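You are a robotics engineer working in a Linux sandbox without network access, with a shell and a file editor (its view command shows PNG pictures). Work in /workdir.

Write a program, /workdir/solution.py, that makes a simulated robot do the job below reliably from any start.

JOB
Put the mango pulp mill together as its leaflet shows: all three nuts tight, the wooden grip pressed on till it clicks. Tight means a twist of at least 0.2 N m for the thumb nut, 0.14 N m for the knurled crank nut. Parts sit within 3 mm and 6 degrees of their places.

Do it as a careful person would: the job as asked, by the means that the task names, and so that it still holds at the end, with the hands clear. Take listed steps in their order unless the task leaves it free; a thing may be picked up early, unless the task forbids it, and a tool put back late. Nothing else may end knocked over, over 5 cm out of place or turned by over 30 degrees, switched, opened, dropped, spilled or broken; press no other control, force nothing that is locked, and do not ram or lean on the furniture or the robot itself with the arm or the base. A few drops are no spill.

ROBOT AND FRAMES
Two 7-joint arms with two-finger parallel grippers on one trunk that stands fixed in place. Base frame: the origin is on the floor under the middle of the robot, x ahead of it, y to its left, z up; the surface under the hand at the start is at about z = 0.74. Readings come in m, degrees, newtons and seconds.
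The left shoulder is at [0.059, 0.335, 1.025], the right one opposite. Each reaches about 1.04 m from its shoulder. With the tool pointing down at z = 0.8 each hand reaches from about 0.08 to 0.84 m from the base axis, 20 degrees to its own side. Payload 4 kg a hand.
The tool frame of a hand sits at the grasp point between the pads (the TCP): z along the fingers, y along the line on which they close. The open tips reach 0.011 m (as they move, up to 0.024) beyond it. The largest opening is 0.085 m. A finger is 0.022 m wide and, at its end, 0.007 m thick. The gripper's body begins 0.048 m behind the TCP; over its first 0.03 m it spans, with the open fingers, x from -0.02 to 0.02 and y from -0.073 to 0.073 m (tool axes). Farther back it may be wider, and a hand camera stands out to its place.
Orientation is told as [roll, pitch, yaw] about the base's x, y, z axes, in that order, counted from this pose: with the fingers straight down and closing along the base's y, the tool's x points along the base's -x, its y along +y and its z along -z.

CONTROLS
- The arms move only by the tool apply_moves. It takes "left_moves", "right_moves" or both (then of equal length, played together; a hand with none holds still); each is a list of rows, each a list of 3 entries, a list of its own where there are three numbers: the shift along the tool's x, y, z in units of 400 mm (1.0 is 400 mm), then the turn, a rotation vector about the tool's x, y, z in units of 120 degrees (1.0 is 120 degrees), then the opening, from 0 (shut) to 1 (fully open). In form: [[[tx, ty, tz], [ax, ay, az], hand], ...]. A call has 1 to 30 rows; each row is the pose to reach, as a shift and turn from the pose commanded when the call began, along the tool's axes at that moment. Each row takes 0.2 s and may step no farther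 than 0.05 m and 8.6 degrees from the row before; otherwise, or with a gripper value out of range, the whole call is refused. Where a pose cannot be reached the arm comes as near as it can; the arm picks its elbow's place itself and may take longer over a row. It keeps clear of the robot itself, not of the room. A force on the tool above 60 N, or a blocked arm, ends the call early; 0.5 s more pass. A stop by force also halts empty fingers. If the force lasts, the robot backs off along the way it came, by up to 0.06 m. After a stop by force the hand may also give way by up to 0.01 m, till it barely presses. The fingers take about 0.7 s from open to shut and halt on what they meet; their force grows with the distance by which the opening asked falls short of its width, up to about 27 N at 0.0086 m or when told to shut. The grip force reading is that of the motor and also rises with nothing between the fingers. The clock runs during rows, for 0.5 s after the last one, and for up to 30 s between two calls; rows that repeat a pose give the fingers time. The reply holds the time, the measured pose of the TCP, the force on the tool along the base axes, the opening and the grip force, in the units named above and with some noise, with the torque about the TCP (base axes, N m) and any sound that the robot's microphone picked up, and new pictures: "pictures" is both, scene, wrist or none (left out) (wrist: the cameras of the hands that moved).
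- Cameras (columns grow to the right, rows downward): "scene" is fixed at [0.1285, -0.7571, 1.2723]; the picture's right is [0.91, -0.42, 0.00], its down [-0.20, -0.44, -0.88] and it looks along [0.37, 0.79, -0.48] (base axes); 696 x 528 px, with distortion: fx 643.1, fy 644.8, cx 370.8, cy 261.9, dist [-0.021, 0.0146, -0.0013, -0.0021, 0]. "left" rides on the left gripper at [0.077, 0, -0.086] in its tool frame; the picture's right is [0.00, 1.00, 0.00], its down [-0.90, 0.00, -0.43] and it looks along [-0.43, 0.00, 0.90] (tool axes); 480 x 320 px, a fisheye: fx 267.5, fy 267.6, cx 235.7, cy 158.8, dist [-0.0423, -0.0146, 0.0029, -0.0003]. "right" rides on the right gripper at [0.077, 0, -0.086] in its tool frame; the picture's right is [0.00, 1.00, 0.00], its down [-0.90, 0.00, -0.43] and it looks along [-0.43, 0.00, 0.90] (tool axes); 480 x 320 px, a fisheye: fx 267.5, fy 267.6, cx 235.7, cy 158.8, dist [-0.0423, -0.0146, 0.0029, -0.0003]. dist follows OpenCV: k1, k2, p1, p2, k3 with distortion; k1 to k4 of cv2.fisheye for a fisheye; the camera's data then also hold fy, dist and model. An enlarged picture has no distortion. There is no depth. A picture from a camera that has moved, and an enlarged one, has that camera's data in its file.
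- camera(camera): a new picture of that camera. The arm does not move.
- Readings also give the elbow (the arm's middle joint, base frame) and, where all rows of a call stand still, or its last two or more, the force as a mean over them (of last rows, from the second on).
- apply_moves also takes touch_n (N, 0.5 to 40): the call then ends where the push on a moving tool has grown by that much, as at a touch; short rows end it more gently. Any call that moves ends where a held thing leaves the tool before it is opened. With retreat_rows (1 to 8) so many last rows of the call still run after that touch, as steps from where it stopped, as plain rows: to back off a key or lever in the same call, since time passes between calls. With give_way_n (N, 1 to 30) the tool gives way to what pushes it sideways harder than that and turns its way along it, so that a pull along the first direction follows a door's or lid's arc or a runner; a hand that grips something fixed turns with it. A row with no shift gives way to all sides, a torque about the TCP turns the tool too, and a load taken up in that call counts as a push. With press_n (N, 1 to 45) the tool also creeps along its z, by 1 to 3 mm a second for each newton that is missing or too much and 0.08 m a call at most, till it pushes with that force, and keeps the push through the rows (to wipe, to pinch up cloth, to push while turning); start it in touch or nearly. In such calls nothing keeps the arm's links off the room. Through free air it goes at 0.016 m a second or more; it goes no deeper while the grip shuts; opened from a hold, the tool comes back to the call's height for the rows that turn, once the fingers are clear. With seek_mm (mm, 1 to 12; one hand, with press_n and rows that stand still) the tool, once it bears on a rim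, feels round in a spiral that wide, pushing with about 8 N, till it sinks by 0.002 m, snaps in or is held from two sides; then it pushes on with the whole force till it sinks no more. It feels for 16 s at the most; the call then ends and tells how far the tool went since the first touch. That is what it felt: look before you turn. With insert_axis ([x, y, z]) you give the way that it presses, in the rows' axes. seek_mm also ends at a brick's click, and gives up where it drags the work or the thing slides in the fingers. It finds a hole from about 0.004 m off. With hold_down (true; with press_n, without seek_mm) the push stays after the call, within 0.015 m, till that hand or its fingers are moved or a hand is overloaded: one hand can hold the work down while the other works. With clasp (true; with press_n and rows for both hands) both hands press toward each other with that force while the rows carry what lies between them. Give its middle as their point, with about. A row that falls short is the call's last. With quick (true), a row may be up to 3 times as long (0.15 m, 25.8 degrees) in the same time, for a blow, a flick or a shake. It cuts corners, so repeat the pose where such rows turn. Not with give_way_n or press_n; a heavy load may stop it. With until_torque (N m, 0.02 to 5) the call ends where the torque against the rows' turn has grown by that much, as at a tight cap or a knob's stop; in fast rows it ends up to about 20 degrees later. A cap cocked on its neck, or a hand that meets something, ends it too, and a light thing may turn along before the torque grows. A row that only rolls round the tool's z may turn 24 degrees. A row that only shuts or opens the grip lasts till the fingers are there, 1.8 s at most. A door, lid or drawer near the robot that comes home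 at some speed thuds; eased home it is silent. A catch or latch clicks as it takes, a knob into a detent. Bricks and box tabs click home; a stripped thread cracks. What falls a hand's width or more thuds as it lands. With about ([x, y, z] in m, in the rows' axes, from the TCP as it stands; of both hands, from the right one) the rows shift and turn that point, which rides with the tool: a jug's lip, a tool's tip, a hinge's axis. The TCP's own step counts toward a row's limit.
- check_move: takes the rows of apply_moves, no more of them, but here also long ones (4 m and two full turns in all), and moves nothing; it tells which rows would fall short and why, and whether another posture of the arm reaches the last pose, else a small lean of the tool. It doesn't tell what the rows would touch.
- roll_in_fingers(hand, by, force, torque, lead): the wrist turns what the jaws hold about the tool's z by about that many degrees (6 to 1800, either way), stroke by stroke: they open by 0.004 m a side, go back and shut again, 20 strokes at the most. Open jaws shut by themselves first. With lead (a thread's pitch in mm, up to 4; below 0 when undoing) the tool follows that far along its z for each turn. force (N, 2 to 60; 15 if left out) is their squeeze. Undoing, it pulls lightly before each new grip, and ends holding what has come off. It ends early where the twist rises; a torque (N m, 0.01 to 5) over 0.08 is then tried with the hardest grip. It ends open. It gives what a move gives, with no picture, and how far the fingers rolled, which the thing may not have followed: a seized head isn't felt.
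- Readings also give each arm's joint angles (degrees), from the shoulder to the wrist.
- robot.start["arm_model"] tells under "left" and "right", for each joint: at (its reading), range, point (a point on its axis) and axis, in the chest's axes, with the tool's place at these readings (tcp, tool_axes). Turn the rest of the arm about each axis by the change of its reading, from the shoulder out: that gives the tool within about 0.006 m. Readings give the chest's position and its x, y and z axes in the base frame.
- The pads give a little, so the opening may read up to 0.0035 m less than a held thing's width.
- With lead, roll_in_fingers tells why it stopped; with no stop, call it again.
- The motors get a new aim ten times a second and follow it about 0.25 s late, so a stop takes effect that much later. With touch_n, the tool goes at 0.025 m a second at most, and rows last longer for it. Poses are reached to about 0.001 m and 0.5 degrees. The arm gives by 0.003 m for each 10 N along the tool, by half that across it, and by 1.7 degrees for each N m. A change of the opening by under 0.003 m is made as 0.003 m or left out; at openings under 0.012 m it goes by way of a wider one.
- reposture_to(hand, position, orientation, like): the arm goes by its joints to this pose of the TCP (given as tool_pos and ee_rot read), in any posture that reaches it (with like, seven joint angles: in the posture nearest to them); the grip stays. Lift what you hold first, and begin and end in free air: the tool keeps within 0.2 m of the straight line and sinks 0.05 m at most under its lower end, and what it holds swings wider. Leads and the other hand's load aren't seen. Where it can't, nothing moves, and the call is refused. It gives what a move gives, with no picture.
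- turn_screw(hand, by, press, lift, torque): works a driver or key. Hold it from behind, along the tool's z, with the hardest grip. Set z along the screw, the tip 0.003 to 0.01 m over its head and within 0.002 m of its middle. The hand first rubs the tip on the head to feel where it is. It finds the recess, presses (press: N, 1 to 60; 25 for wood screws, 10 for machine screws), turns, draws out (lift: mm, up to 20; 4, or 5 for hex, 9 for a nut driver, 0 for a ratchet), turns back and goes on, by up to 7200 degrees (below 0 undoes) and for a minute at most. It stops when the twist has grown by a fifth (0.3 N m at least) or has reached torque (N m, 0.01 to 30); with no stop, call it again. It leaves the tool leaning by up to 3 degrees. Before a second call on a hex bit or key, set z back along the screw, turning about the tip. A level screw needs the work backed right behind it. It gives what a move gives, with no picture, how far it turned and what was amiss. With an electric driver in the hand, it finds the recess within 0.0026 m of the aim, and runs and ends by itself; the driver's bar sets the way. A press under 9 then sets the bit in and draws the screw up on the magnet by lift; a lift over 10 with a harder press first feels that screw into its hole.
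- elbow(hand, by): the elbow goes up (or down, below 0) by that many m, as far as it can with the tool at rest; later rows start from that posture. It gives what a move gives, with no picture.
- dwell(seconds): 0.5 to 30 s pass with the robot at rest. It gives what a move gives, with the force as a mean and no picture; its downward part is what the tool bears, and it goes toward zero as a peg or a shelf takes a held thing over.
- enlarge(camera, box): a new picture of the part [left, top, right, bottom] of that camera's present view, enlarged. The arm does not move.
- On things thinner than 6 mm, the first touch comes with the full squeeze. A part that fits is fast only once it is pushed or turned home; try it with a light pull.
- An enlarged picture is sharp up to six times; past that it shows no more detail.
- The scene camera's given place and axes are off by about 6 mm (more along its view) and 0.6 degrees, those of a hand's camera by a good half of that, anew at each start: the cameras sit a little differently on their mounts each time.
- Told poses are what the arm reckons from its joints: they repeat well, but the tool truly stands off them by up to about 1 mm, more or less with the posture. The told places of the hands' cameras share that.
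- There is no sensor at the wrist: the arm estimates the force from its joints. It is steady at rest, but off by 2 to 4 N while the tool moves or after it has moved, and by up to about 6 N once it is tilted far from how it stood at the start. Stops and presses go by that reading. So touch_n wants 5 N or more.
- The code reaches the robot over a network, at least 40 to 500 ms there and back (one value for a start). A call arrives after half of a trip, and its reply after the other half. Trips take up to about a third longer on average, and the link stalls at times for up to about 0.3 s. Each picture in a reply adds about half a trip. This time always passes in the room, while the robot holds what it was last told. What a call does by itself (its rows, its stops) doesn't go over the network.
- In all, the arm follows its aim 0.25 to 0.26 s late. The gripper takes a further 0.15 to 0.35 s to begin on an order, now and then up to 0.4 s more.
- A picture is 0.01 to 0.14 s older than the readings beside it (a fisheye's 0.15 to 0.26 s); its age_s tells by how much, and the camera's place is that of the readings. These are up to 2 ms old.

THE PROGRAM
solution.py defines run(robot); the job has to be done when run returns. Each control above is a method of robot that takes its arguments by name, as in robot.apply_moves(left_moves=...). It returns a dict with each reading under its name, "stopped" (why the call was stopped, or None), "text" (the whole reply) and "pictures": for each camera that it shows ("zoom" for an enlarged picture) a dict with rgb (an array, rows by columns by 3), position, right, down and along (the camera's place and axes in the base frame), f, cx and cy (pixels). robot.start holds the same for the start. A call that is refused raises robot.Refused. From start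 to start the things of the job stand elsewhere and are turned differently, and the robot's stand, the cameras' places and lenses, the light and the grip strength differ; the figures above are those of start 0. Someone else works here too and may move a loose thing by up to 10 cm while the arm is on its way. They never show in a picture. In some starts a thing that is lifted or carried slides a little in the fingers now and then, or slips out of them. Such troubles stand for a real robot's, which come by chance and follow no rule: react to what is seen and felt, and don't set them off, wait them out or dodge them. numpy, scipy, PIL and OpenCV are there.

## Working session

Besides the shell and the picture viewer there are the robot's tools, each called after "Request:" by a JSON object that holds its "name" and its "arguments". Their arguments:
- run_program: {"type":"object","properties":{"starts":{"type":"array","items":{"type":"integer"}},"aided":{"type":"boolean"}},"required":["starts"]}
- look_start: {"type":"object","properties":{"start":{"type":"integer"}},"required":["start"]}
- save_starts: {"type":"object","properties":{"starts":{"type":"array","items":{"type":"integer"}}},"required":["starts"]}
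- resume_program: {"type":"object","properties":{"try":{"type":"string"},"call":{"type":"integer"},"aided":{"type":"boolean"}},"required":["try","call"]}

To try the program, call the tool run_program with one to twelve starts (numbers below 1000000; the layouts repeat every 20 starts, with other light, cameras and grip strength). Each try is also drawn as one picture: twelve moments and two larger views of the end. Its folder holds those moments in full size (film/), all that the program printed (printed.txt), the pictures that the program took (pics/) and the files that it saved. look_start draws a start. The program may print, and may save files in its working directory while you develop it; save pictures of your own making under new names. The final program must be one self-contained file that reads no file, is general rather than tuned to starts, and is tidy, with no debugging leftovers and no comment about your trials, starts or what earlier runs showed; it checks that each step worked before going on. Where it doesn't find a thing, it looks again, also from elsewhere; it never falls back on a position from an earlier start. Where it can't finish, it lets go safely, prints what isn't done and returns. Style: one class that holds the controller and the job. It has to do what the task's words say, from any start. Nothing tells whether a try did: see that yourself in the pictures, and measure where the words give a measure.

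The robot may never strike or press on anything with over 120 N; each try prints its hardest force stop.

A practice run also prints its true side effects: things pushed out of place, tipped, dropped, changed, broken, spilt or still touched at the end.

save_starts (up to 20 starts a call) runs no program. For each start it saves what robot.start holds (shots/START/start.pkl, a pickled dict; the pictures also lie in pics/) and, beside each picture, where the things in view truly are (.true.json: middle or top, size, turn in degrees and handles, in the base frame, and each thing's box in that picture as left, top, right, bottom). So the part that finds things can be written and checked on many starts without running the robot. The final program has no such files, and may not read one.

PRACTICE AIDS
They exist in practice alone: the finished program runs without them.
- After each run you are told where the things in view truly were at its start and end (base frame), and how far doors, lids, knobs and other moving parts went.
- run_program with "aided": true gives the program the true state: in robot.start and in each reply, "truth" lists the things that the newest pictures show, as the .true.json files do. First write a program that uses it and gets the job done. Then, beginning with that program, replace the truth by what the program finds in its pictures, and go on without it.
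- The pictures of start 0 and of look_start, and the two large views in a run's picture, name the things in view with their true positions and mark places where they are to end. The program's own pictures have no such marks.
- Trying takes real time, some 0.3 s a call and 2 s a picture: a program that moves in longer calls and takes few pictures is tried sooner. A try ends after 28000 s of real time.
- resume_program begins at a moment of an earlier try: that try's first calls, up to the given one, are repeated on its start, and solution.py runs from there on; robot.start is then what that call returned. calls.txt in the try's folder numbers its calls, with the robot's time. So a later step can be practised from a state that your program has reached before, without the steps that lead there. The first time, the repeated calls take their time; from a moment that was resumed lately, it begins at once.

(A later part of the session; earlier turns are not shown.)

Request:
{"name": "run_program", "arguments": {"starts": [40,41,42,43,49,50,56,58,59,47,57,48], "aided": false}}

```text
start 40: the program ran to its end; ended at 1411 s after 495 calls; force stops 0; side effects: none; picture: runs/028_start40/film.png
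truly, at the start (base frame, m): pulp mill stand middle [0.506, -0.012, 0.832], turned -7.0 degrees; pulp cup middle [0.417, 0.249, 0.773], turned -90.0 degrees; mill hopper middle [0.572, 0.374, 0.779], turned -90.0 degrees; sieve disc middle [0.427, 0.374, 0.752], turned -90.0 degrees; mill paddle middle [0.547, 0.241, 0.787], turned -90.0 degrees; shaft sleeve middle [0.51, -0.181, 0.755], turned -92.0 degrees; mill bridge middle [0.582, -0.269, 0.772], turned -92.0 degrees; mill crank middle [0.507, -0.28, 0.759], turned -92.0 degrees; thumb nut middle [0.39, -0.182, 0.753], turned -92.0 degrees; thumb nut middle [0.388, -0.252, 0.753], turned -92.0 degrees; knurled crank nut middle [0.385, -0.332, 0.752], turned -92.0 degrees; crank grip middle [0.444, -0.349, 0.761], turned -92.0 degrees; mill crank tray middle [0.482, -0.265, 0.754], turned -92.0 degrees; mill bowl tray middle [0.502, 0.319, 0.747], turned -90.0 degrees; pulp mill leaflet middle [0.791, -0.051, 0.873], turned -83.0 degrees
truly, at the end (base frame, m): pulp mill stand middle [0.506, -0.012, 0.832], turned -7.0 degrees; pulp cup middle [0.506, -0.013, 0.783], turned -90.0 degrees; mill hopper middle [0.506, -0.013, 0.854], turned -89.0 degrees; sieve disc middle [0.505, -0.013, 0.858], turned -88.0 degrees; mill paddle middle [0.513, -0.018, 0.896], turned -34.0 degrees; shaft sleeve middle [0.505, -0.012, 0.892], turned -108.0 degrees; mill bridge middle [0.501, -0.16, 0.756], turned 39.0 degrees; mill crank middle [0.509, -0.284, 0.759], turned -93.0 degrees; thumb nut middle [0.394, -0.184, 0.753], turned -93.0 degrees; thumb nut middle [0.39, -0.254, 0.753], turned -93.0 degrees; knurled crank nut middle [0.386, -0.334, 0.752], turned -93.0 degrees; crank grip middle [0.445, -0.352, 0.761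], turned -93.0 degrees; mill bowl tray middle [0.502, 0.319, 0.747], turned -90.0 degrees; mill crank tray middle [0.485, -0.268, 0.754], turned -93.0 degrees
Stopped because the bridge would not go into its seat. Not done: bridge, first thumb nut, second thumb nut, crank, crank nut, grip, turning the crank along the bridge.

start 41: the program ran to its end; ended at 1289 s after 366 calls; force stops 0; side effects: none; picture: runs/028_start41/film.png
truly, at the start (base frame, m): pulp mill stand middle [0.408, 0.048, 0.832], turned -21.0 degrees; pulp cup middle [0.302, 0.297, 0.773], turned -89.0 degrees; mill hopper middle [0.456, 0.423, 0.779], turned -89.0 degrees; sieve disc middle [0.311, 0.422, 0.752], turned -89.0 degrees; mill paddle middle [0.432, 0.291, 0.787], turned -89.0 degrees; shaft sleeve middle [0.418, -0.159, 0.755], turned -87.0 degrees; mill bridge middle [0.497, -0.241, 0.772], turned -87.0 degrees; mill crank middle [0.422, -0.259, 0.759], turned -87.0 degrees; thumb nut middle [0.298, -0.17, 0.753], turned -87.0 degrees; thumb nut middle [0.301, -0.24, 0.753], turned -87.0 degrees; knurled crank nut middle [0.305, -0.32, 0.752], turned -87.0 degrees; crank grip middle [0.366, -0.332, 0.761], turned -87.0 degrees; mill crank tray middle [0.397, -0.246, 0.754], turned -87.0 degrees; pulp mill leaflet middle [0.668, 0.103, 0.873], turned -88.0 degrees; mill bowl tray middle [0.387, 0.368, 0.747], turned -89.0 degrees; ripe mango bottle middle [0.485, -0.61, 0.814], turned -40.0 degrees
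truly, at the end (base frame, m): pulp mill stand middle [0.408, 0.048, 0.832], turned -21.0 degrees; pulp cup middle [0.408, 0.047, 0.783], turned -101.0 degrees; mill hopper middle [0.408, 0.048, 0.854], turned -100.0 degrees; sieve disc middle [0.408, 0.047, 0.858], turned -101.0 degrees; mill paddle middle [0.401, 0.042, 0.896], turned -142.0 degrees; shaft sleeve middle [0.409, 0.047, 0.892], turned 150.0 degrees; mill bridge middle [0.408, 0.048, 0.909], turned -21.0 degrees; mill crank middle [0.432, 0.039, 0.935], turned -20.0 degrees; thumb nut middle [0.482, 0.018, 0.922], turned -120.0 degrees; thumb nut middle [0.333, 0.077, 0.922], turned -119.0 degrees; knurled crank nut middle [0.409, 0.047, 0.937], turned 67.0 degrees; crank grip middle [0.456, 0.03, 0.946], turned -72.0 degrees; mill crank tray middle [0.397, -0.245, 0.754], turned -87.0 degrees; mill bowl tray middle [0.387, 0.368, 0.747], turned -89.0 degrees; ripe mango bottle middle [0.485, -0.61, 0.814], turned -40.0 degrees; pulp mill leaflet middle [0.668, 0.103, 0.873], turned -88.0 degrees
The mill is put together.

start 42: the program ran to its end; ended at 1730 s after 495 calls; force stops 0; side effects: none; picture: runs/028_start42/film.png
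truly, at the start (base frame, m): pulp mill stand middle [0.575, 0.016, 0.832], turned 89.0 degrees; pulp cup middle [0.435, 0.254, 0.773], turned -99.0 degrees; mill hopper middle [0.608, 0.353, 0.779], turned -99.0 degrees; sieve disc middle [0.465, 0.376, 0.752], turned -99.0 degrees; mill paddle middle [0.562, 0.226, 0.787], turned -99.0 degrees; shaft sleeve middle [0.536, -0.194, 0.755], turned -84.0 degrees; mill bridge middle [0.62, -0.271, 0.772], turned -84.0 degrees; mill crank middle [0.546, -0.293, 0.759], turned -84.0 degrees; thumb nut middle [0.417, -0.211, 0.753], turned -84.0 degrees; thumb nut middle [0.425, -0.281, 0.753], turned -84.0 degrees; knurled crank nut middle [0.433, -0.361, 0.752], turned -84.0 degrees; crank grip middle [0.494, -0.369, 0.761], turned -84.0 degrees; mill bowl tray middle [0.53, 0.31, 0.747], turned -99.0 degrees; mill crank tray middle [0.52, -0.281, 0.754], turned -84.0 degrees; pulp mill leaflet middle [0.847, -0.037, 0.873], turned -82.0 degrees
truly, at the end (base frame, m): pulp mill stand middle [0.545, 0.013, 0.832], turned 88.0 degrees; pulp cup middle [0.546, 0.012, 0.783], turned -85.0 degrees; mill hopper middle [0.545, 0.013, 0.854], turned -90.0 degrees; sieve disc middle [0.544, 0.014, 0.858], turned -95.0 degrees; mill paddle middle [0.552, 0.009, 0.896], turned -32.0 degrees; shaft sleeve middle [0.544, 0.013, 0.893], turned -101.0 degrees; mill bridge middle [0.545, 0.013, 0.909], turned -92.0 degrees; mill crank middle [0.546, 0.038, 0.935], turned 87.0 degrees; thumb nut middle [0.543, -0.067, 0.922], turned -115.0 degrees; thumb nut middle [0.548, 0.093, 0.922], turned -117.0 degrees; knurled crank nut middle [0.544, 0.014, 0.937], turned 178.0 degrees; crank grip middle [0.547, 0.064, 0.946], turned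 38.0 degrees; mill crank tray middle [0.52, -0.281, 0.754], turned -84.0 degrees; mill bowl tray middle [0.53, 0.31, 0.747], turned -99.0 degrees
The mill is put together.

start 43: the program ran to its end; ended at 1955 s after 494 calls; force stops 0; side effects: none; picture: runs/028_start43/film.png
truly, at the start (base frame, m): pulp mill stand middle [0.598, -0.035, 0.832], turned 110.0 degrees; pulp cup middle [0.44, 0.194, 0.773], turned -97.0 degrees; mill hopper middle [0.608, 0.3, 0.779], turned -97.0 degrees; sieve disc middle [0.464, 0.317, 0.752], turned -97.0 degrees; mill paddle middle [0.568, 0.172, 0.787], turned -97.0 degrees; shaft sleeve middle [0.553, -0.222, 0.755], turned -84.0 degrees; mill bridge middle [0.637, -0.299, 0.772], turned -84.0 degrees; mill crank middle [0.564, -0.321, 0.759], turned -84.0 degrees; thumb nut middle [0.434, -0.24, 0.753], turned -84.0 degrees; thumb nut middle [0.442, -0.309, 0.753], turned -84.0 degrees; knurled crank nut middle [0.45, -0.389, 0.752], turned -84.0 degrees; crank grip middle [0.512, -0.397, 0.761], turned -84.0 degrees; mill crank tray middle [0.537, -0.309, 0.754], turned -84.0 degrees; mill bowl tray middle [0.532, 0.254, 0.747], turned -97.0 degrees
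truly, at the end (base frame, m): pulp mill stand middle [0.598, -0.034, 0.832], turned 111.0 degrees; pulp cup middle [0.598, -0.036, 0.783], turned -65.0 degrees; mill hopper middle [0.598, -0.034, 0.854], turned -65.0 degrees; sieve disc middle [0.598, -0.034, 0.858], turned -72.0 degrees; mill paddle middle [0.607, -0.036, 0.896], turned -14.0 degrees; shaft sleeve middle [0.597, -0.034, 0.892], turned -78.0 degrees; mill bridge middle [0.599, -0.034, 0.909], turned -69.0 degrees; mill crank middle [0.588, -0.011, 0.935], turned 112.0 degrees; thumb nut middle [0.57, 0.041, 0.922], turned -114.0 degrees; thumb nut middle [0.626, -0.109, 0.922], turned -116.0 degrees; knurled crank nut middle [0.598, -0.034, 0.937], turned -153.0 degrees; crank grip middle [0.579, 0.013, 0.946], turned 62.0 degrees; mill bowl tray middle [0.532, 0.254, 0.747], turned -97.0 degrees; mill crank tray middle [0.537, -0.309, 0.754], turned -84.0 degrees
The mill is put together.

start 49: the program ran to its end; ended at 1580 s after 425 calls; force stops 0; side effects: none; picture: runs/028_start49/film.png
truly, at the start (base frame, m): pulp mill stand middle [0.55, 0.01, 0.832], turned 52.0 degrees; pulp cup middle [0.454, 0.234, 0.773], turned -92.0 degrees; mill hopper middle [0.612, 0.354, 0.779], turned -92.0 degrees; sieve disc middle [0.467, 0.358, 0.752], turned -92.0 degrees; mill paddle middle [0.584, 0.223, 0.787], turned -92.0 degrees; shaft sleeve middle [0.555, -0.191, 0.755], turned -83.0 degrees; mill bridge middle [0.639, -0.267, 0.772], turned -83.0 degrees; mill crank middle [0.567, -0.29, 0.759], turned -83.0 degrees; thumb nut middle [0.436, -0.21, 0.753], turned -83.0 degrees; thumb nut middle [0.445, -0.279, 0.753], turned -83.0 degrees; knurled crank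 nut middle [0.454, -0.359, 0.752], turned -83.0 degrees; crank grip middle [0.515, -0.367, 0.761], turned -83.0 degrees; mill crank tray middle [0.54, -0.278, 0.754], turned -83.0 degrees; mill bowl tray middle [0.541, 0.301, 0.747], turned -92.0 degrees; pulp mill leaflet middle [0.837, 0.056, 0.873], turned -97.0 degrees
truly, at the end (base frame, m): pulp mill stand middle [0.519, 0.011, 0.832], turned 51.0 degrees; pulp cup middle [0.52, 0.011, 0.783], turned -31.0 degrees; mill hopper middle [0.519, 0.01, 0.854], turned -30.0 degrees; sieve disc middle [0.52, 0.01, 0.858], turned -34.0 degrees; mill paddle middle [0.523, 0.002, 0.896], turned -69.0 degrees; shaft sleeve middle [0.519, 0.011, 0.892], turned -135.0 degrees; mill bridge middle [0.519, 0.011, 0.909], turned -129.0 degrees; mill crank middle [0.535, 0.03, 0.935], turned 53.0 degrees; thumb nut middle [0.469, -0.052, 0.922], turned -113.0 degrees; thumb nut middle [0.57, 0.073, 0.922], turned -113.0 degrees; knurled crank nut middle [0.52, 0.011, 0.937], turned 140.0 degrees; crank grip middle [0.55, 0.051, 0.946], turned 5.0 degrees; mill crank tray middle [0.54, -0.278, 0.754], turned -83.0 degrees; mill bowl tray middle [0.541, 0.301, 0.747], turned -92.0 degrees
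The mill is put together.

start 50: the program ran to its end; ended at 865 s after 331 calls; force stops 0; side effects: none; picture: runs/028_start50/film.png
truly, at the start (base frame, m): pulp mill stand middle [0.37, -0.042, 0.832], turned -153.0 degrees; pulp cup middle [0.314, 0.173, 0.773], turned -88.0 degrees; mill hopper middle [0.464, 0.304, 0.779], turned -88.0 degrees; sieve disc middle [0.319, 0.298, 0.752], turned -88.0 degrees; mill paddle middle [0.445, 0.171, 0.787], turned -88.0 degrees; shaft sleeve middle [0.42, -0.203, 0.755], turned -91.0 degrees; mill bridge middle [0.494, -0.289, 0.772], turned -91.0 degrees; mill crank middle [0.419, -0.302, 0.759], turned -91.0 degrees; thumb nut middle [0.3, -0.206, 0.753], turned -91.0 degrees; thumb nut middle [0.299, -0.276, 0.753], turned -91.0 degrees; knurled crank nut middle [0.298, -0.356, 0.752], turned -91.0 degrees; crank grip middle [0.358, -0.372, 0.761], turned -91.0 degrees; pulp mill leaflet middle [0.69, 0.007, 0.873], turned -97.0 degrees; mill crank tray middle [0.394, -0.287, 0.754], turned -91.0 degrees; mill bowl tray middle [0.396, 0.246, 0.747], turned -88.0 degrees
truly, at the end (base frame, m): pulp mill stand middle [0.37, -0.042, 0.832], turned -153.0 degrees; pulp cup middle [0.369, -0.043, 0.783], turned -51.0 degrees; mill hopper middle [0.37, -0.042, 0.854], turned -51.0 degrees; sieve disc middle [0.37, -0.042, 0.858], turned -50.0 degrees; mill paddle middle [0.378, -0.048, 0.896], turned -35.0 degrees; shaft sleeve middle [0.37, -0.042, 0.892], turned -106.0 degrees; mill bridge middle [0.494, -0.289, 0.772], turned -91.0 degrees; mill crank middle [0.419, -0.302, 0.759], turned -91.0 degrees; thumb nut middle [0.3, -0.206, 0.753], turned -91.0 degrees; thumb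 nut middle [0.299, -0.276, 0.753], turned -91.0 degrees; knurled crank nut middle [0.298, -0.356, 0.752], turned -91.0 degrees; crank grip middle [0.358, -0.372, 0.761], turned -91.0 degrees; mill bowl tray middle [0.396, 0.246, 0.747], turned -88.0 degrees; mill crank tray middle [0.394, -0.287, 0.754], turned -91.0 degrees; ripe mango bottle middle [0.485, -0.71, 0.814], turned -40.0 degrees
Stopped because the bridge would not go into its seat. Not done: bridge, first thumb nut, second thumb nut, crank, crank nut, grip, turning the crank along the bridge.

start 56: the program ran to its end; ended at 1538 s after 382 calls; force stops 0; side effects: none; picture: runs/028_start56/film.png
truly, at the start (base frame, m): pulp mill stand middle [0.474, -0.04, 0.832], turned 37.0 degrees; pulp cup middle [0.405, 0.175, 0.773], turned -89.0 degrees; mill hopper middle [0.557, 0.304, 0.779], turned -89.0 degrees; sieve disc middle [0.412, 0.301, 0.752], turned -89.0 degrees; mill paddle middle [0.535, 0.172, 0.787], turned -89.0 degrees; shaft sleeve middle [0.521, -0.235, 0.755], turned -96.0 degrees; mill bridge middle [0.587, -0.327, 0.772], turned -96.0 degrees; mill crank middle [0.511, -0.333, 0.759], turned -96.0 degrees; thumb nut middle [0.401, -0.227, 0.753], turned -96.0 degrees; thumb nut middle [0.394, -0.297, 0.753], turned -96.0 degrees; knurled crank nut middle [0.385, -0.376, 0.752], turned -96.0 degrees; crank grip middle [0.444, -0.397, 0.761], turned -96.0 degrees; mill crank tray middle [0.487, -0.317, 0.754], turned -96.0 degrees; mill bowl tray middle [0.489, 0.248, 0.747], turned -89.0 degrees; pulp mill leaflet middle [0.781, -0.118, 0.873], turned -93.0 degrees
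truly, at the end (base frame, m): pulp mill stand middle [0.474, -0.04, 0.832], turned 37.0 degrees; pulp cup middle [0.475, -0.041, 0.783], turned -42.0 degrees; mill hopper middle [0.475, -0.04, 0.854], turned -45.0 degrees; sieve disc middle [0.475, -0.041, 0.858], turned -42.0 degrees; mill paddle middle [0.477, -0.05, 0.896], turned -81.0 degrees; shaft sleeve middle [0.475, -0.041, 0.892], turned -155.0 degrees; mill bridge middle [0.475, -0.041, 0.909], turned -143.0 degrees; mill crank middle [0.495, -0.026, 0.935], turned 37.0 degrees; thumb nut middle [0.538, 0.008, 0.922], turned -126.0 degrees; thumb nut middle [0.411, -0.089, 0.922], turned -125.0 degrees; knurled crank nut middle [0.476, -0.041, 0.937], turned 126.0 degrees; crank grip middle [0.515, -0.011, 0.946], turned -22.0 degrees; mill bowl tray middle [0.489, 0.248, 0.747], turned -89.0 degrees; mill crank tray middle [0.487, -0.317, 0.754], turned -96.0 degrees
The mill is put together.

start 58: the program ran to its end; ended at 1558 s after 415 calls; force stops 0; side effects: none; picture: runs/028_start58/film.png
truly, at the start (base frame, m): pulp mill stand middle [0.383, 0.025, 0.832], turned -95.0 degrees; pulp cup middle [0.361, 0.21, 0.773], turned -91.0 degrees; mill hopper middle [0.518, 0.333, 0.779], turned -91.0 degrees; sieve disc middle [0.373, 0.335, 0.752], turned -91.0 degrees; mill paddle middle [0.49, 0.201, 0.787], turned -91.0 degrees; shaft sleeve middle [0.465, -0.154, 0.755], turned -95.0 degrees; mill bridge middle [0.532, -0.246, 0.772], turned -95.0 degrees; mill crank middle [0.456, -0.253, 0.759], turned -95.0 degrees; thumb nut middle [0.345, -0.148, 0.753], turned -95.0 degrees; thumb nut middle [0.339, -0.218, 0.753], turned -95.0 degrees; knurled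 crank nut middle [0.332, -0.298, 0.752], turned -95.0 degrees; crank grip middle [0.39, -0.318, 0.761], turned -95.0 degrees; mill crank tray middle [0.433, -0.237, 0.754], turned -95.0 degrees; pulp mill leaflet middle [0.719, 0.0, 0.873], turned -90.0 degrees; mill bowl tray middle [0.447, 0.279, 0.747], turned -91.0 degrees
truly, at the end (base frame, m): pulp mill stand middle [0.383, 0.025, 0.832], turned -95.0 degrees; pulp cup middle [0.383, 0.024, 0.783], turned -87.0 degrees; mill hopper middle [0.383, 0.025, 0.854], turned -85.0 degrees; sieve disc middle [0.384, 0.025, 0.858], turned -87.0 degrees; mill paddle middle [0.377, 0.03, 0.896], turned 144.0 degrees; shaft sleeve middle [0.384, 0.025, 0.892], turned 67.0 degrees; mill bridge middle [0.383, 0.026, 0.909], turned -96.0 degrees; mill crank middle [0.381, 0.001, 0.935], turned -96.0 degrees; thumb nut middle [0.391, 0.105, 0.922], turned -126.0 degrees; thumb nut middle [0.376, -0.055, 0.922], turned -125.0 degrees; knurled crank nut middle [0.384, 0.025, 0.937], turned -22.0 degrees; crank grip middle [0.378, -0.025, 0.946], turned -155.0 degrees; mill crank tray middle [0.433, -0.237, 0.754], turned -95.0 degrees; mill bowl tray middle [0.447, 0.279, 0.747], turned -91.0 degrees
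The mill is put together.

start 59: the program ran to its end; ended at 1429 s after 368 calls; force stops 0; side effects: none; picture: runs/028_start59/film.png
truly, at the start (base frame, m): pulp mill stand middle [0.35, 0.024, 0.832], turned 169.0 degrees; pulp cup middle [0.312, 0.2, 0.773], turned -85.0 degrees; mill hopper middle [0.456, 0.337, 0.779], turned -85.0 degrees; sieve disc middle [0.312, 0.325, 0.752], turned -85.0 degrees; mill paddle middle [0.442, 0.203, 0.787], turned -85.0 degrees; shaft sleeve middle [0.416, -0.134, 0.755], turned -98.0 degrees; mill bridge middle [0.479, -0.229, 0.772], turned -98.0 degrees; mill crank middle [0.402, -0.233, 0.759], turned -98.0 degrees; thumb nut middle [0.297, -0.123, 0.753], turned -98.0 degrees; thumb nut middle [0.287, -0.192, 0.753], turned -98.0 degrees; knurled crank nut middle [0.276, -0.271, 0.752], turned -98.0 degrees; crank grip middle [0.333, -0.294, 0.761], turned -98.0 degrees; mill crank tray middle [0.38, -0.215, 0.754], turned -98.0 degrees; mill bowl tray middle [0.391, 0.276, 0.747], turned -85.0 degrees; pulp mill leaflet middle [0.705, -0.006, 0.873], turned -94.0 degrees
truly, at the end (base frame, m): pulp mill stand middle [0.35, 0.024, 0.832], turned 169.0 degrees; pulp cup middle [0.351, 0.023, 0.783], turned -86.0 degrees; mill hopper middle [0.349, 0.024, 0.854], turned -87.0 degrees; sieve disc middle [0.349, 0.024, 0.858], turned -86.0 degrees; mill paddle middle [0.355, 0.031, 0.896], turned 51.0 degrees; shaft sleeve middle [0.349, 0.023, 0.892], turned -28.0 degrees; mill bridge middle [0.349, 0.024, 0.909], turned -11.0 degrees; mill crank middle [0.326, 0.028, 0.935], turned 169.0 degrees; thumb nut middle [0.271, 0.039, 0.922], turned -129.0 degrees; thumb nut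 middle [0.428, 0.009, 0.922], turned -128.0 degrees; knurled crank nut middle [0.349, 0.024, 0.937], turned 20.0 degrees; crank grip middle [0.3, 0.033, 0.946], turned 107.0 degrees; mill bowl tray middle [0.391, 0.276, 0.747], turned -85.0 degrees; mill crank tray middle [0.38, -0.215, 0.754], turned -98.0 degrees
The mill is put together.

start 47: the program ran to its end; ended at 1467 s after 408 calls; force stops 0; side effects: none; picture: runs/028_start47/film.png
truly, at the start (base frame, m): pulp mill stand middle [0.716, -0.039, 0.832], turned -78.0 degrees; pulp cup middle [0.546, 0.183, 0.773], turned -93.0 degrees; mill hopper middle [0.708, 0.298, 0.779], turned -93.0 degrees; sieve disc middle [0.564, 0.307, 0.752], turned -93.0 degrees; mill paddle middle [0.675, 0.168, 0.787], turned -93.0 degrees; shaft sleeve middle [0.643, -0.228, 0.755], turned -90.0 degrees; mill bridge middle [0.718, -0.313, 0.772], turned -90.0 degrees; mill crank middle [0.643, -0.328, 0.759], turned -90.0 degrees; thumb nut middle [0.523, -0.233, 0.753], turned -90.0 degrees; thumb nut middle [0.523, -0.303, 0.753], turned -90.0 degrees; knurled crank nut middle [0.523, -0.383, 0.752], turned -90.0 degrees; crank grip middle [0.583, -0.398, 0.761], turned -90.0 degrees; mill crank tray middle [0.618, -0.313, 0.754], turned -90.0 degrees; mill bowl tray middle [0.635, 0.248, 0.747], turned -93.0 degrees
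truly, at the end (base frame, m): pulp mill stand middle [0.592, -0.041, 0.832], turned -77.0 degrees; pulp cup middle [0.591, -0.041, 0.783], turned -70.0 degrees; mill hopper middle [0.592, -0.041, 0.854], turned -70.0 degrees; sieve disc middle [0.594, -0.041, 0.858], turned -72.0 degrees; mill paddle middle [0.585, -0.038, 0.896], turned 162.0 degrees; shaft sleeve middle [0.594, -0.041, 0.892], turned 90.0 degrees; mill bridge middle [0.593, -0.041, 0.909], turned -77.0 degrees; mill crank middle [0.599, -0.065, 0.935], turned -76.0 degrees; thumb nut middle [0.574, 0.037, 0.922], turned -119.0 degrees; thumb nut middle [0.611, -0.118, 0.922], turned -121.0 degrees; knurled crank nut middle [0.594, -0.041, 0.937], turned 12.0 degrees; crank grip middle [0.606, -0.09, 0.946], turned -131.0 degrees; mill crank tray middle [0.618, -0.313, 0.754], turned -90.0 degrees; mill bowl tray middle [0.635, 0.248, 0.747], turned -93.0 degrees
The mill is put together.

start 57: the program ran to its end; ended at 1523 s after 487 calls; force stops 0; side effects: none; picture: runs/028_start57/film.png
truly, at the start (base frame, m): pulp mill stand middle [0.506, -0.038, 0.832], turned 4.0 degrees; pulp cup middle [0.397, 0.187, 0.773], turned -94.0 degrees; mill hopper middle [0.561, 0.3, 0.779], turned -94.0 degrees; sieve disc middle [0.416, 0.311, 0.752], turned -94.0 degrees; mill paddle middle [0.526, 0.17, 0.787], turned -94.0 degrees; shaft sleeve middle [0.523, -0.25, 0.755], turned -99.0 degrees; mill bridge middle [0.584, -0.346, 0.772], turned -99.0 degrees; mill crank middle [0.507, -0.348, 0.759], turned -99.0 degrees; thumb nut middle [0.404, -0.235, 0.753], turned -99.0 degrees; thumb nut middle [0.393, -0.305, 0.753], turned -99.0 degrees; knurled crank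 nut middle [0.38, -0.384, 0.752], turned -99.0 degrees; crank grip middle [0.437, -0.408, 0.761], turned -99.0 degrees; mill crank tray middle [0.485, -0.33, 0.754], turned -99.0 degrees; pulp mill leaflet middle [0.762, -0.058, 0.873], turned -91.0 degrees; mill bowl tray middle [0.487, 0.25, 0.747], turned -94.0 degrees
truly, at the end (base frame, m): pulp mill stand middle [0.506, -0.038, 0.832], turned 4.0 degrees; pulp cup middle [0.506, -0.04, 0.783], turned -80.0 degrees; mill hopper middle [0.506, -0.039, 0.854], turned -81.0 degrees; sieve disc middle [0.506, -0.039, 0.858], turned -85.0 degrees; mill paddle middle [0.503, -0.047, 0.896], turned -114.0 degrees; shaft sleeve middle [0.507, -0.039, 0.892], turned 166.0 degrees; mill bridge middle [0.506, -0.039, 0.909], turned -176.0 degrees; mill crank middle [0.531, -0.037, 0.935], turned 6.0 degrees; thumb nut middle [0.586, -0.033, 0.922], turned -129.0 degrees; thumb nut middle [0.426, -0.043, 0.922], turned -129.0 degrees; knurled crank nut middle [0.507, -0.039, 0.937], turned 84.0 degrees; crank grip middle [0.557, -0.034, 0.946], turned -56.0 degrees; mill crank tray middle [0.485, -0.33, 0.754], turned -99.0 degrees; mill bowl tray middle [0.487, 0.25, 0.747], turned -94.0 degrees
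The mill is put together.

start 48: the program ran to its end; ended at 771 s after 301 calls; force stops 0; side effects: none; picture: runs/028_start48/film.png
truly, at the start (base frame, m): pulp mill stand middle [0.42, 0.068, 0.832], turned 108.0 degrees; pulp cup middle [0.413, 0.264, 0.773], turned -88.0 degrees; mill hopper middle [0.564, 0.394, 0.779], turned -88.0 degrees; sieve disc middle [0.419, 0.389, 0.752], turned -88.0 degrees; mill paddle middle [0.543, 0.261, 0.787], turned -88.0 degrees; shaft sleeve middle [0.519, -0.123, 0.755], turned -87.0 degrees; mill bridge middle [0.598, -0.204, 0.772], turned -87.0 degrees; mill crank middle [0.523, -0.222, 0.759], turned -87.0 degrees; thumb nut middle [0.399, -0.133, 0.753], turned -87.0 degrees; thumb nut middle [0.402, -0.203, 0.753], turned -87.0 degrees; knurled crank nut middle [0.406, -0.283, 0.752], turned -87.0 degrees; crank grip middle [0.467, -0.295, 0.761], turned -87.0 degrees; mill crank tray middle [0.498, -0.209, 0.754], turned -87.0 degrees; mill bowl tray middle [0.495, 0.337, 0.747], turned -88.0 degrees; pulp mill leaflet middle [0.809, 0.064, 0.873], turned -96.0 degrees
truly, at the end (base frame, m): pulp mill stand middle [0.42, 0.068, 0.832], turned 108.0 degrees; pulp cup middle [0.42, 0.067, 0.783], turned -61.0 degrees; mill hopper middle [0.42, 0.069, 0.854], turned -61.0 degrees; sieve disc middle [0.421, 0.068, 0.858], turned -60.0 degrees; mill paddle middle [0.428, 0.062, 0.896], turned -35.0 degrees; shaft sleeve middle [0.421, 0.068, 0.892], turned -103.0 degrees; mill bridge middle [0.597, -0.204, 0.772], turned -88.0 degrees; mill crank middle [0.523, -0.222, 0.759], turned -87.0 degrees; thumb nut middle [0.399, -0.133, 0.753], turned -87.0 degrees; thumb nut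 middle [0.402, -0.203, 0.753], turned -87.0 degrees; knurled crank nut middle [0.406, -0.283, 0.752], turned -87.0 degrees; crank grip middle [0.467, -0.295, 0.761], turned -87.0 degrees; mill crank tray middle [0.498, -0.209, 0.754], turned -87.0 degrees; mill bowl tray middle [0.495, 0.337, 0.747], turned -88.0 degrees
Stopped because the bridge would not go into its seat. Not done: bridge, first thumb nut, second thumb nut, crank, crank nut, grip, turning the crank along the bridge.
```

```bash
cd /workdir; for s in 40 50 48; do echo "=== $s"; awk '/^MOUNT_BRIDGE/{f=1} f' runs/028_start$s/log.txt | grep -v "^  #" | cut -c1-170 | head -60; done
```

```text
=== 40
MOUNT_BRIDGE
TAKE bridge
CHOOSE_GRASP bridge
  GRASP (579.0 -268.1 768.0 | 0.0 0.0 88.0) tilt 0 (np.float64(267.9830098683047), 0) room 12.0
  FIT79 bridge (583.4 -269.1 766.4 | 0.0 0.0 88.1) d [0.26, 0.04, -1.62] sup 0.92 n 180
  FIT80 bridge (583.3 -269.2 768.0 | 0.0 0.0 88.2) d [-0.06, -1.11, 0.0] sup 0.77 n 180
  FIT81 stand (506.2 -12.6 740.0 | 0.0 0.0 172.7) d [0.43, -0.33, 0.0] sup 0.48 n 464
FIND_STAND right
  SPOT stand (608 -113 159) (357 -50 162) (443 -37 86) (512 -90 169)
  FIT82 stand (594.3 -109.0 740.0 | 0.0 0.0 163.5) d [-0.24, 0.45, 0.0] sup 0.22 n 508
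  FIT83 stand (357.3 -43.7 740.0 | 0.0 0.0 166.0) d [0.59, -0.54, 0.0] sup 0.15 n 531
  FIT84 stand (446.3 -37.5 740.0 | 0.0 0.0 85.9) d [0.06, 0.37, 0.0] sup 0.17 n 628
  FIT85 stand (515.3 -74.4 740.0 | 0.0 0.0 172.7) d [-0.43, -0.73, 0.0] sup 0.15 n 570
  FIT86 stand (504.7 -12.5 740.0 | 0.0 0.0 172.0) d [0.35, -0.26, 0.0] sup 0.48 n 537
  SPOT stand (783 -170 159) (492 -87 169) (641 -104 118) (538 -21 67)
  FIT87 stand (781.3 -166.5 740.0 | 0.0 0.0 163.2) d [-0.62, 0.13, 0.0] sup 0.14 n 540
  FIT88 stand (491.9 -89.5 740.0 | 0.0 0.0 167.1) d [0.17, 0.1, 0.0] sup 0.12 n 473
  FIT89 stand (626.2 -90.1 740.0 | 0.0 0.0 121.8) d [0.32, 0.08, 0.0] sup 0.25 n 682
  FIT90 stand (525.1 -11.2 740.0 | 0.0 0.0 -112.8) d [-0.37, -0.4, 0.0] sup 0.20 n 589
  FIT91 stand (504.6 -12.4 740.0 | 0.0 0.0 173.0) d [0.26, -0.14, 0.0] sup 0.58 n 574
  FIT92 stand (504.6 -12.4 740.0 | 0.0 0.0 173.0) d [-0.04, 0.0, 0.0] sup 0.57 n 594
  FIT93 stand (506.5 -12.6 740.0 | 0.0 0.0 172.7) d [0.22, -0.21, 0.0] sup 0.49 n 463
FIND_STAND right
  SPOT stand (355 -49 162) (603 -112 159) (438 -39 86) (785 -158 175)
  FIT94 stand (346.7 -46.5 740.0 | 0.0 0.0 162.8) d [1.08, 0.24, 0.0] sup 0.13 n 564
  FIT95 stand (592.3 -109.5 740.0 | 0.0 0.0 163.1) d [-0.52, 0.11, 0.0] sup 0.21 n 504
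  FIT96 stand (450.4 -54.6 740.0 | 0.0 0.0 84.1) d [0.3, -0.71, 0.0] sup 0.13 n 664
  FIT97 stand (792.4 -142.2 740.0 | 0.0 0.0 176.4) d [0.47, -0.02, 0.0] sup 0.15 n 334
  FIT98 stand (504.3 -12.6 740.0 | 0.0 0.0 172.0) d [-0.31, 0.95, 0.0] sup 0.45 n 537
  SPOT stand (781 -167 159) (490 -94 169) (645 -104 118)
  FIT99 stand (782.1 -163.6 740.0 | 0.0 0.0 163.4) d [0.09, -0.25, 0.0] sup 0.11 n 539
  FIT100 stand (493.0 -88.0 740.0 | 0.0 0.0 170.2) d [-0.07, 0.24, 0.0] sup 0.13 n 494
  FIT101 stand (629.8 -112.8 740.0 | 0.0 0.0 115.6) d [0.66, 0.19, 0.0] sup 0.13 n 562
  FIT102 stand (504.7 -12.4 740.0 | 0.0 0.0 173.0) d [0.18, 0.02, 0.0] sup 0.57 n 607
  FIT103 stand (504.8 -12.4 740.0 | 0.0 0.0 173.0) d [0.01, -0.01, 0.0] sup 0.56 n 601
  FIT104 stand (506.3 -12.6 740.0 | 0.0 0.0 172.7) d [-0.25, -0.22, 0.0] sup 0.49 n 463
FIND_STAND right
  SPOT stand (356 -51 162) (604 -113 159) (445 -41 83) (508 -94 166)
  FIT105 stand (356.9 -45.0 740.0 | 0.0 0.0 165.5) d [0.04, -0.15, 0.0] sup 0.15 n 527
  FIT106 stand (592.9 -109.6 740.0 | 0.0 0.0 163.0) d [0.29, 0.42, 0.0] sup 0.23 n 502
  FIT107 stand (455.2 -56.8 740.0 | 0.0 0.0 -97.4) d [-0.23, -0.23, 0.0] sup 0.21 n 670
  FIT108 stand (519.2 -81.0 740.0 | 0.0 0.0 168.1) d [0.95, -0.04, 0.0] sup 0.15 n 562
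  FIT109 stand (504.2 -13.0 740.0 | 0.0 0.0 172.0) d [0.59, 0.53, 0.0] sup 0.47 n 533
  SPOT stand (780 -167 159) (489 -94 166) (568 -101 166) (648 -104 118)
  FIT110 stand (781.5 -160.4 740.0 | 0.0 0.0 159.2) d [0.32, -0.55, 0.0] sup 0.12 n 535
  FIT111 stand (489.4 -87.2 740.0 | 0.0 0.0 168.1) d [-0.55, 1.05, 0.0] sup 0.15 n 478
  FIT112 stand (569.0 -88.0 740.0 | 0.0 0.0 169.7) d [-0.39, -0.05, 0.0] sup 0.12 n 552
  FIT113 stand (658.9 -110.8 740.0 | 0.0 0.0 113.4) d [-0.2, -0.11, 0.0] sup 0.17 n 584
  FIT114 stand (504.6 -12.3 740.0 | 0.0 0.0 173.0) d [-0.15, 0.09, 0.0] sup 0.57 n 607
  FIT115 stand (504.6 -12.4 740.0 | 0.0 0.0 173.0) d [0.02, -0.04, 0.0] sup 0.56 n 609
  FIT116 stand (506.6 -12.9 740.0 | 0.0 0.0 172.7) d [0.25, -0.5, 0.0] sup 0.50 n 463
FIND_STAND right
  SPOT stand (356 -49 162) (607 -115 159) (439 -39 86) (750 -139 166)
  FIT117 stand (356.2 -51.8 740.0 | 0.0 0.0 164.5) d [0.25, -0.37, 0.0] sup 0.12 n 520
  FIT118 stand (595.9 -109.7 740.0 | 0.0 0.0 161.6) d [0.99, 1.08, 0.0] sup 0.20 n 505
  FIT119 stand (451.6 -39.1 740.0 | 0.0 0.0 85.7) d [-0.81, 0.19, 0.0] sup 0.17 n 669
  FIT120 stand (763.2 -134.6 740.0 | 0.0 0.0 160.8) d [-0.29, -0.58, 0.0] sup 0.16 n 421
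  FIT121 stand (504.4 -13.0 740.0 | 0.0 0.0 171.9) d [-0.19, 0.48, 0.0] sup 0.46 n 532
  SPOT stand (780 -163 162) (489 -94 166) (645 -104 118) (575 -64 76)
  FIT122 stand (780.2 -160.2 740.0 | 0.0 0.0 164.7) d [-0.29, -0.19, 0.0] sup 0.15 n 545
=== 50
MOUNT_BRIDGE
TAKE bridge
CHOOSE_GRASP bridge
  GRASP (489.4 -287.5 768.0 | 0.0 0.0 89.3) tilt 0 (np.float64(269.32597347404635), 0) room 0.0
  FIT69 bridge (493.6 -288.2 767.0 | 0.0 0.0 89.4) d [0.01, -0.19, -0.99] sup 0.92 n 183
  FIT70 bridge (493.6 -288.2 768.0 | 0.0 0.0 89.4) d [-0.0, -0.66, 0.0] sup 0.77 n 183
  FIT71 stand (370.2 -42.3 740.0 | 0.0 0.0 27.4) d [0.05, 0.42, 0.0] sup 0.47 n 459
FIND_STAND right
  SPOT stand (350 -84 166) (427 -107 162) (615 -150 169) (734 -177 172)
  FIT72 stand (353.2 -83.1 740.0 | 0.0 0.0 -15.5) d [0.47, -0.37, 0.0] sup 0.12 n 518
  FIT73 stand (413.2 -99.7 740.0 | 0.0 0.0 -15.6) d [0.29, -0.66, 0.0] sup 0.13 n 564
  FIT74 stand (601.4 -144.3 740.0 | 0.0 0.0 -15.8) d [-1.3, 0.06, 0.0] sup 0.19 n 523
  FIT75 stand (736.0 -172.8 740.0 | 0.0 0.0 -12.3) d [0.43, 0.38, 0.0] sup 0.16 n 565
  FIT76 stand (367.1 -42.3 740.0 | 0.0 0.0 27.1) d [-0.12, -0.43, 0.0] sup 0.47 n 530
  SPOT stand (513 -130 166) (787 -203 169) (665 -170 166) (450 -77 86)
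  FIT77 stand (511.3 -129.9 740.0 | 0.0 0.0 -15.1) d [-0.25, -0.73, 0.0] sup 0.17 n 528
  FIT78 stand (785.8 -200.9 740.0 | 0.0 0.0 -15.7) d [-0.44, -0.05, 0.0] sup 0.13 n 559
  FIT79 stand (651.3 -163.7 740.0 | 0.0 0.0 -15.1) d [-1.03, -0.55, 0.0] sup 0.13 n 596
  FIT80 stand (438.1 -85.2 740.0 | 0.0 0.0 89.9) d [-0.2, 0.14, 0.0] sup 0.27 n 614
  FIT81 stand (367.0 -41.9 740.0 | 0.0 0.0 27.1) d [-0.23, -0.06, 0.0] sup 0.81 n 433
  FIT82 stand (367.0 -41.9 740.0 | 0.0 0.0 27.1) d [0.06, 0.04, 0.0] sup 0.80 n 419
  FIT83 stand (370.4 -42.4 740.0 | 0.0 0.0 27.4) d [-0.15, -0.53, 0.0] sup 0.46 n 462
FIND_STAND right
  SPOT stand (350 -80 166) (615 -150 169) (429 -103 162) (737 -176 172)
  FIT84 stand (365.3 -83.8 740.0 | 0.0 0.0 -15.8) d [-0.52, -0.17, 0.0] sup 0.12 n 583
  FIT85 stand (617.5 -153.9 740.0 | 0.0 0.0 -13.7) d [0.56, 0.41, 0.0] sup 0.16 n 514
  FIT86 stand (412.8 -97.9 740.0 | 0.0 0.0 -17.2) d [-0.49, 0.97, 0.0] sup 0.15 n 567
  FIT87 stand (735.5 -172.3 740.0 | 0.0 0.0 -12.6) d [-0.45, 0.5, 0.0] sup 0.17 n 579
  FIT88 stand (367.1 -41.6 740.0 | 0.0 0.0 26.8) d [0.06, 0.29, 0.0] sup 0.46 n 559
  SPOT stand (515 -130 166) (786 -203 162) (667 -170 166) (452 -81 137)
  FIT89 stand (513.1 -127.0 740.0 | 0.0 0.0 -14.6) d [-0.36, -0.14, 0.0] sup 0.18 n 524
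  FIT90 stand (787.0 -201.7 740.0 | 0.0 0.0 -13.6) d [-0.13, -0.8, 0.0] sup 0.15 n 556
  FIT91 stand (681.8 -170.9 740.0 | 0.0 0.0 -14.7) d [1.21, 1.41, 0.0] sup 0.09 n 537
  FIT92 stand (440.2 -96.7 740.0 | 0.0 0.0 -47.6) d [-0.09, 0.03, 0.0] sup 0.09 n 431
  FIT93 stand (366.8 -42.0 740.0 | 0.0 0.0 27.2) d [-0.24, -0.15, 0.0] sup 0.80 n 439
  FIT94 stand (366.8 -42.0 740.0 | 0.0 0.0 27.2) d [0.05, 0.04, 0.0] sup 0.77 n 419
  FIT95 stand (370.1 -42.3 740.0 | 0.0 0.0 27.3) d [-0.3, -0.33, 0.0] sup 0.48 n 462
FIND_STAND right
  SPOT stand (349 -83 166) (614 -149 172) (429 -103 166) (736 -176 172)
  FIT96 stand (364.3 -85.7 740.0 | 0.0 0.0 -15.6) d [0.22, -0.28, 0.0] sup 0.13 n 583
  FIT97 stand (628.8 -166.0 740.0 | 0.0 0.0 -4.0) d [-0.09, -0.62, 0.0] sup 0.17 n 516
  FIT98 stand (414.1 -98.3 740.0 | 0.0 0.0 -16.8) d [0.28, 0.11, 0.0] sup 0.15 n 565
  FIT99 stand (720.8 -165.2 740.0 | 0.0 0.0 -6.5) d [-0.85, -0.78, 0.0] sup 0.08 n 559
  FIT100 stand (366.9 -42.1 740.0 | 0.0 0.0 27.0) d [0.04, -0.09, 0.0] sup 0.47 n 559
  SPOT stand (513 -130 166) (788 -206 162) (669 -173 166) (589 -154 162)
  FIT101 stand (512.5 -130.1 740.0 | 0.0 0.0 -15.0) d [0.45, 0.21, 0.0] sup 0.15 n 532
  FIT102 stand (789.2 -205.1 740.0 | 0.0 0.0 -17.0) d [1.27, -0.92, 0.0] sup 0.16 n 562
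  FIT103 stand (682.8 -166.3 740.0 | 0.0 0.0 -17.2) d [-0.74, 0.19, 0.0] sup 0.07 n 519
  FIT104 stand (590.3 -139.5 740.0 | 0.0 0.0 -18.0) d [-0.14, 0.26, 0.0] sup 0.13 n 668
  FIT105 stand (366.8 -41.8 740.0 | 0.0 0.0 27.2) d [-0.03, 0.15, 0.0] sup 0.81 n 444
  FIT106 stand (366.8 -41.8 740.0 | 0.0 0.0 27.2) d [0.0, -0.0, 0.0] sup 0.78 n 419
  FIT107 stand (370.2 -42.2 740.0 | 0.0 0.0 27.3) d [-0.14, -0.39, 0.0] sup 0.48 n 458
FIND_STAND right
  SPOT stand (352 -83 166) (614 -149 172) (452 -113 162) (733 -179 172)
  FIT108 stand (348.4 -83.2 740.0 | 0.0 0.0 -14.7) d [-0.57, -0.18, 0.0] sup 0.15 n 523
  FIT109 stand (626.8 -138.6 740.0 | 0.0 0.0 -8.0) d [-0.71, 0.3, 0.0] sup 0.17 n 547
  FIT110 stand (443.2 -105.6 740.0 | 0.0 0.0 -17.1) d [-0.43, -0.84, 0.0] sup 0.12 n 528
  FIT111 stand (739.9 -165.3 740.0 | 0.0 0.0 -4.0) d [0.06, -0.02, 0.0] sup 0.10 n 508
  FIT112 stand (366.9 -42.5 740.0 | 0.0 0.0 27.1) d [0.11, 0.48, 0.0] sup 0.45 n 537
  SPOT stand (513 -130 166) (788 -206 162) (665 -170 162) (450 -81 89)
=== 48
MOUNT_BRIDGE
TAKE bridge
CHOOSE_GRASP bridge
  GRASP (597.2 -205.5 768.0 | 0.0 0.0 92.5) tilt 0 (np.float64(272.4778647402908), 0) room 0.0
  FIT69 bridge (597.8 -205.2 767.5 | 0.0 0.0 92.4) d [0.02, -0.19, -0.54] sup 0.94 n 186
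  FIT70 bridge (597.7 -205.1 768.0 | 0.0 0.0 92.4) d [0.01, -0.25, 0.0] sup 0.94 n 186
  FIT71 stand (421.3 67.6 740.0 | 0.0 0.0 108.8) d [0.37, -0.62, 0.0] sup 0.43 n 465
FIND_STAND right
  SPOT stand (786 -102 162) (597 -32 172) (481 -25 178) (359 24 166)
  FIT72 stand (781.8 -102.6 740.0 | 0.0 0.0 159.9) d [0.47, 0.1, 0.0] sup 0.12 n 298
  FIT73 stand (597.0 -40.0 740.0 | 0.0 0.0 167.5) d [-0.3, 0.04, 0.0] sup 0.13 n 445
  FIT74 stand (466.4 -12.9 740.0 | 0.0 0.0 -177.8) d [-0.15, 0.02, 0.0] sup 0.10 n 656
  FIT75 stand (360.7 34.5 740.0 | 0.0 0.0 164.3) d [0.62, 1.13, 0.0] sup 0.15 n 568
  FIT76 stand (421.1 67.2 740.0 | 0.0 0.0 108.7) d [0.11, -0.14, 0.0] sup 0.36 n 653
  SPOT stand (776 -87 159) (488 -24 178) (567 -41 166)
  FIT77 stand (777.8 -82.6 740.0 | 0.0 0.0 160.9) d [0.77, 0.16, 0.0] sup 0.13 n 510
  FIT78 stand (497.9 -9.5 740.0 | 0.0 0.0 -177.3) d [-0.39, 0.05, 0.0] sup 0.11 n 592
  FIT79 stand (554.7 -32.6 740.0 | 0.0 0.0 162.7) d [-0.11, 0.33, 0.0] sup 0.08 n 537
  FIT80 stand (421.3 68.0 740.0 | 0.0 0.0 108.2) d [0.33, 0.64, 0.0] sup 0.60 n 483
  FIT81 stand (421.3 68.0 740.0 | 0.0 0.0 108.1) d [0.05, 0.02, 0.0] sup 0.58 n 457
  FIT82 stand (421.0 67.6 740.0 | 0.0 0.0 108.5) d [0.58, -0.39, 0.0] sup 0.47 n 485
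FIND_STAND right
  SPOT stand (786 -100 162) (601 -34 169) (366 39 166) (485 -24 178)
  FIT83 stand (786.2 -102.6 740.0 | 0.0 0.0 159.9) d [0.07, 0.99, 0.0] sup 0.11 n 291
  FIT84 stand (599.8 -41.2 740.0 | 0.0 0.0 164.3) d [0.08, 0.7, 0.0] sup 0.11 n 456
  FIT85 stand (364.0 38.2 740.0 | 0.0 0.0 165.1) d [0.49, 0.49, 0.0] sup 0.15 n 525
  FIT86 stand (470.3 -12.3 740.0 | 0.0 0.0 -177.9) d [0.24, -0.8, 0.0] sup 0.10 n 645
  FIT87 stand (420.8 67.3 740.0 | 0.0 0.0 108.3) d [-0.51, -0.66, 0.0] sup 0.37 n 628
  SPOT stand (774 -84 156) (523 -28 166) (602 -48 166) (443 -24 3)
  FIT88 stand (777.1 -76.6 740.0 | 0.0 0.0 152.6) d [-0.61, 0.51, 0.0] sup 0.16 n 492
  FIT89 stand (525.2 -22.8 740.0 | 0.0 0.0 169.7) d [0.16, 0.34, 0.0] sup 0.15 n 513
  FIT90 stand (608.9 -47.7 740.0 | 0.0 0.0 165.4) d [-0.08, -0.15, 0.0] sup 0.08 n 621
  FIT91 stand (438.7 -24.4 740.0 | 0.0 0.0 178.7) d [-0.04, 0.04, 0.0] sup 0.10 n 355
  FIT92 stand (421.2 68.0 740.0 | 0.0 0.0 108.6) d [-0.12, 0.0, 0.0] sup 0.60 n 507
  FIT93 stand (421.2 68.0 740.0 | 0.0 0.0 108.4) d [-0.04, 0.04, 0.0] sup 0.57 n 466
  FIT94 stand (421.3 67.5 740.0 | 0.0 0.0 108.7) d [0.08, -0.55, 0.0] sup 0.47 n 486
FIND_STAND right
  SPOT stand (780 -97 162) (601 -30 172) (482 -24 178) (359 23 166)
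  FIT95 stand (775.2 -97.4 740.0 | 0.0 0.0 160.3) d [0.28, 0.34, 0.0] sup 0.11 n 306
  FIT96 stand (589.1 -38.7 740.0 | 0.0 0.0 169.5) d [-0.27, 0.89, 0.0] sup 0.16 n 475
  FIT97 stand (470.3 -12.2 740.0 | 0.0 0.0 -177.7) d [0.09, 0.16, 0.0] sup 0.11 n 648
  FIT98 stand (360.0 26.7 740.0 | 0.0 0.0 165.0) d [-0.32, -0.44, 0.0] sup 0.15 n 520
  FIT99 stand (420.8 66.9 740.0 | 0.0 0.0 108.4) d [-0.4, -0.02, 0.0] sup 0.35 n 626
  SPOT stand (776 -87 159) (525 -28 162) (601 -51 166)
  FIT100 stand (779.3 -83.5 740.0 | 0.0 0.0 161.0) d [-0.56, 0.35, 0.0] sup 0.11 n 507
  FIT101 stand (523.1 -30.1 740.0 | 0.0 0.0 164.5) d [0.47, -0.07, 0.0] sup 0.19 n 512
  FIT102 stand (592.1 -42.5 740.0 | 0.0 0.0 165.2) d [-0.88, 0.37, 0.0] sup 0.09 n 660
  FIT103 stand (420.9 67.9 740.0 | 0.0 0.0 108.3) d [-0.29, -0.18, 0.0] sup 0.62 n 480
  FIT104 stand (421.0 67.9 740.0 | 0.0 0.0 108.1) d [0.08, 0.02, 0.0] sup 0.60 n 452
  FIT105 stand (421.6 67.5 740.0 | 0.0 0.0 108.8) d [0.59, -0.36, 0.0] sup 0.45 n 467
FIND_STAND right
  SPOT stand (600 -31 172) (788 -100 162) (477 -24 3) (358 25 162)
  FIT106 stand (591.2 -37.3 740.0 | 0.0 0.0 168.0) d [-0.42, 0.44, 0.0] sup 0.17 n 471
  FIT107 stand (785.0 -100.8 740.0 | 0.0 0.0 160.1) d [-1.04, 0.75, 0.0] sup 0.14 n 302
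  FIT108 stand (464.6 -13.9 740.0 | 0.0 0.0 178.9) d [-0.03, -0.98, 0.0] sup 0.08 n 655
  FIT109 stand (359.7 27.2 740.0 | 0.0 0.0 164.5) d [0.5, -0.46, 0.0] sup 0.16 n 523
  FIT110 stand (420.7 67.4 740.0 | 0.0 0.0 108.3) d [-0.25, -0.47, 0.0] sup 0.37 n 632
  SPOT stand (777 -87 159) (526 -28 166) (632 -58 166) (446 -24 3)
  FIT111 stand (779.3 -83.1 740.0 | 0.0 0.0 162.6) d [1.0, -0.37, 0.0] sup 0.12 n 511
  FIT112 stand (523.6 -28.9 740.0 | 0.0 0.0 165.4) d [0.25, -0.05, 0.0] sup 0.19 n 513
```

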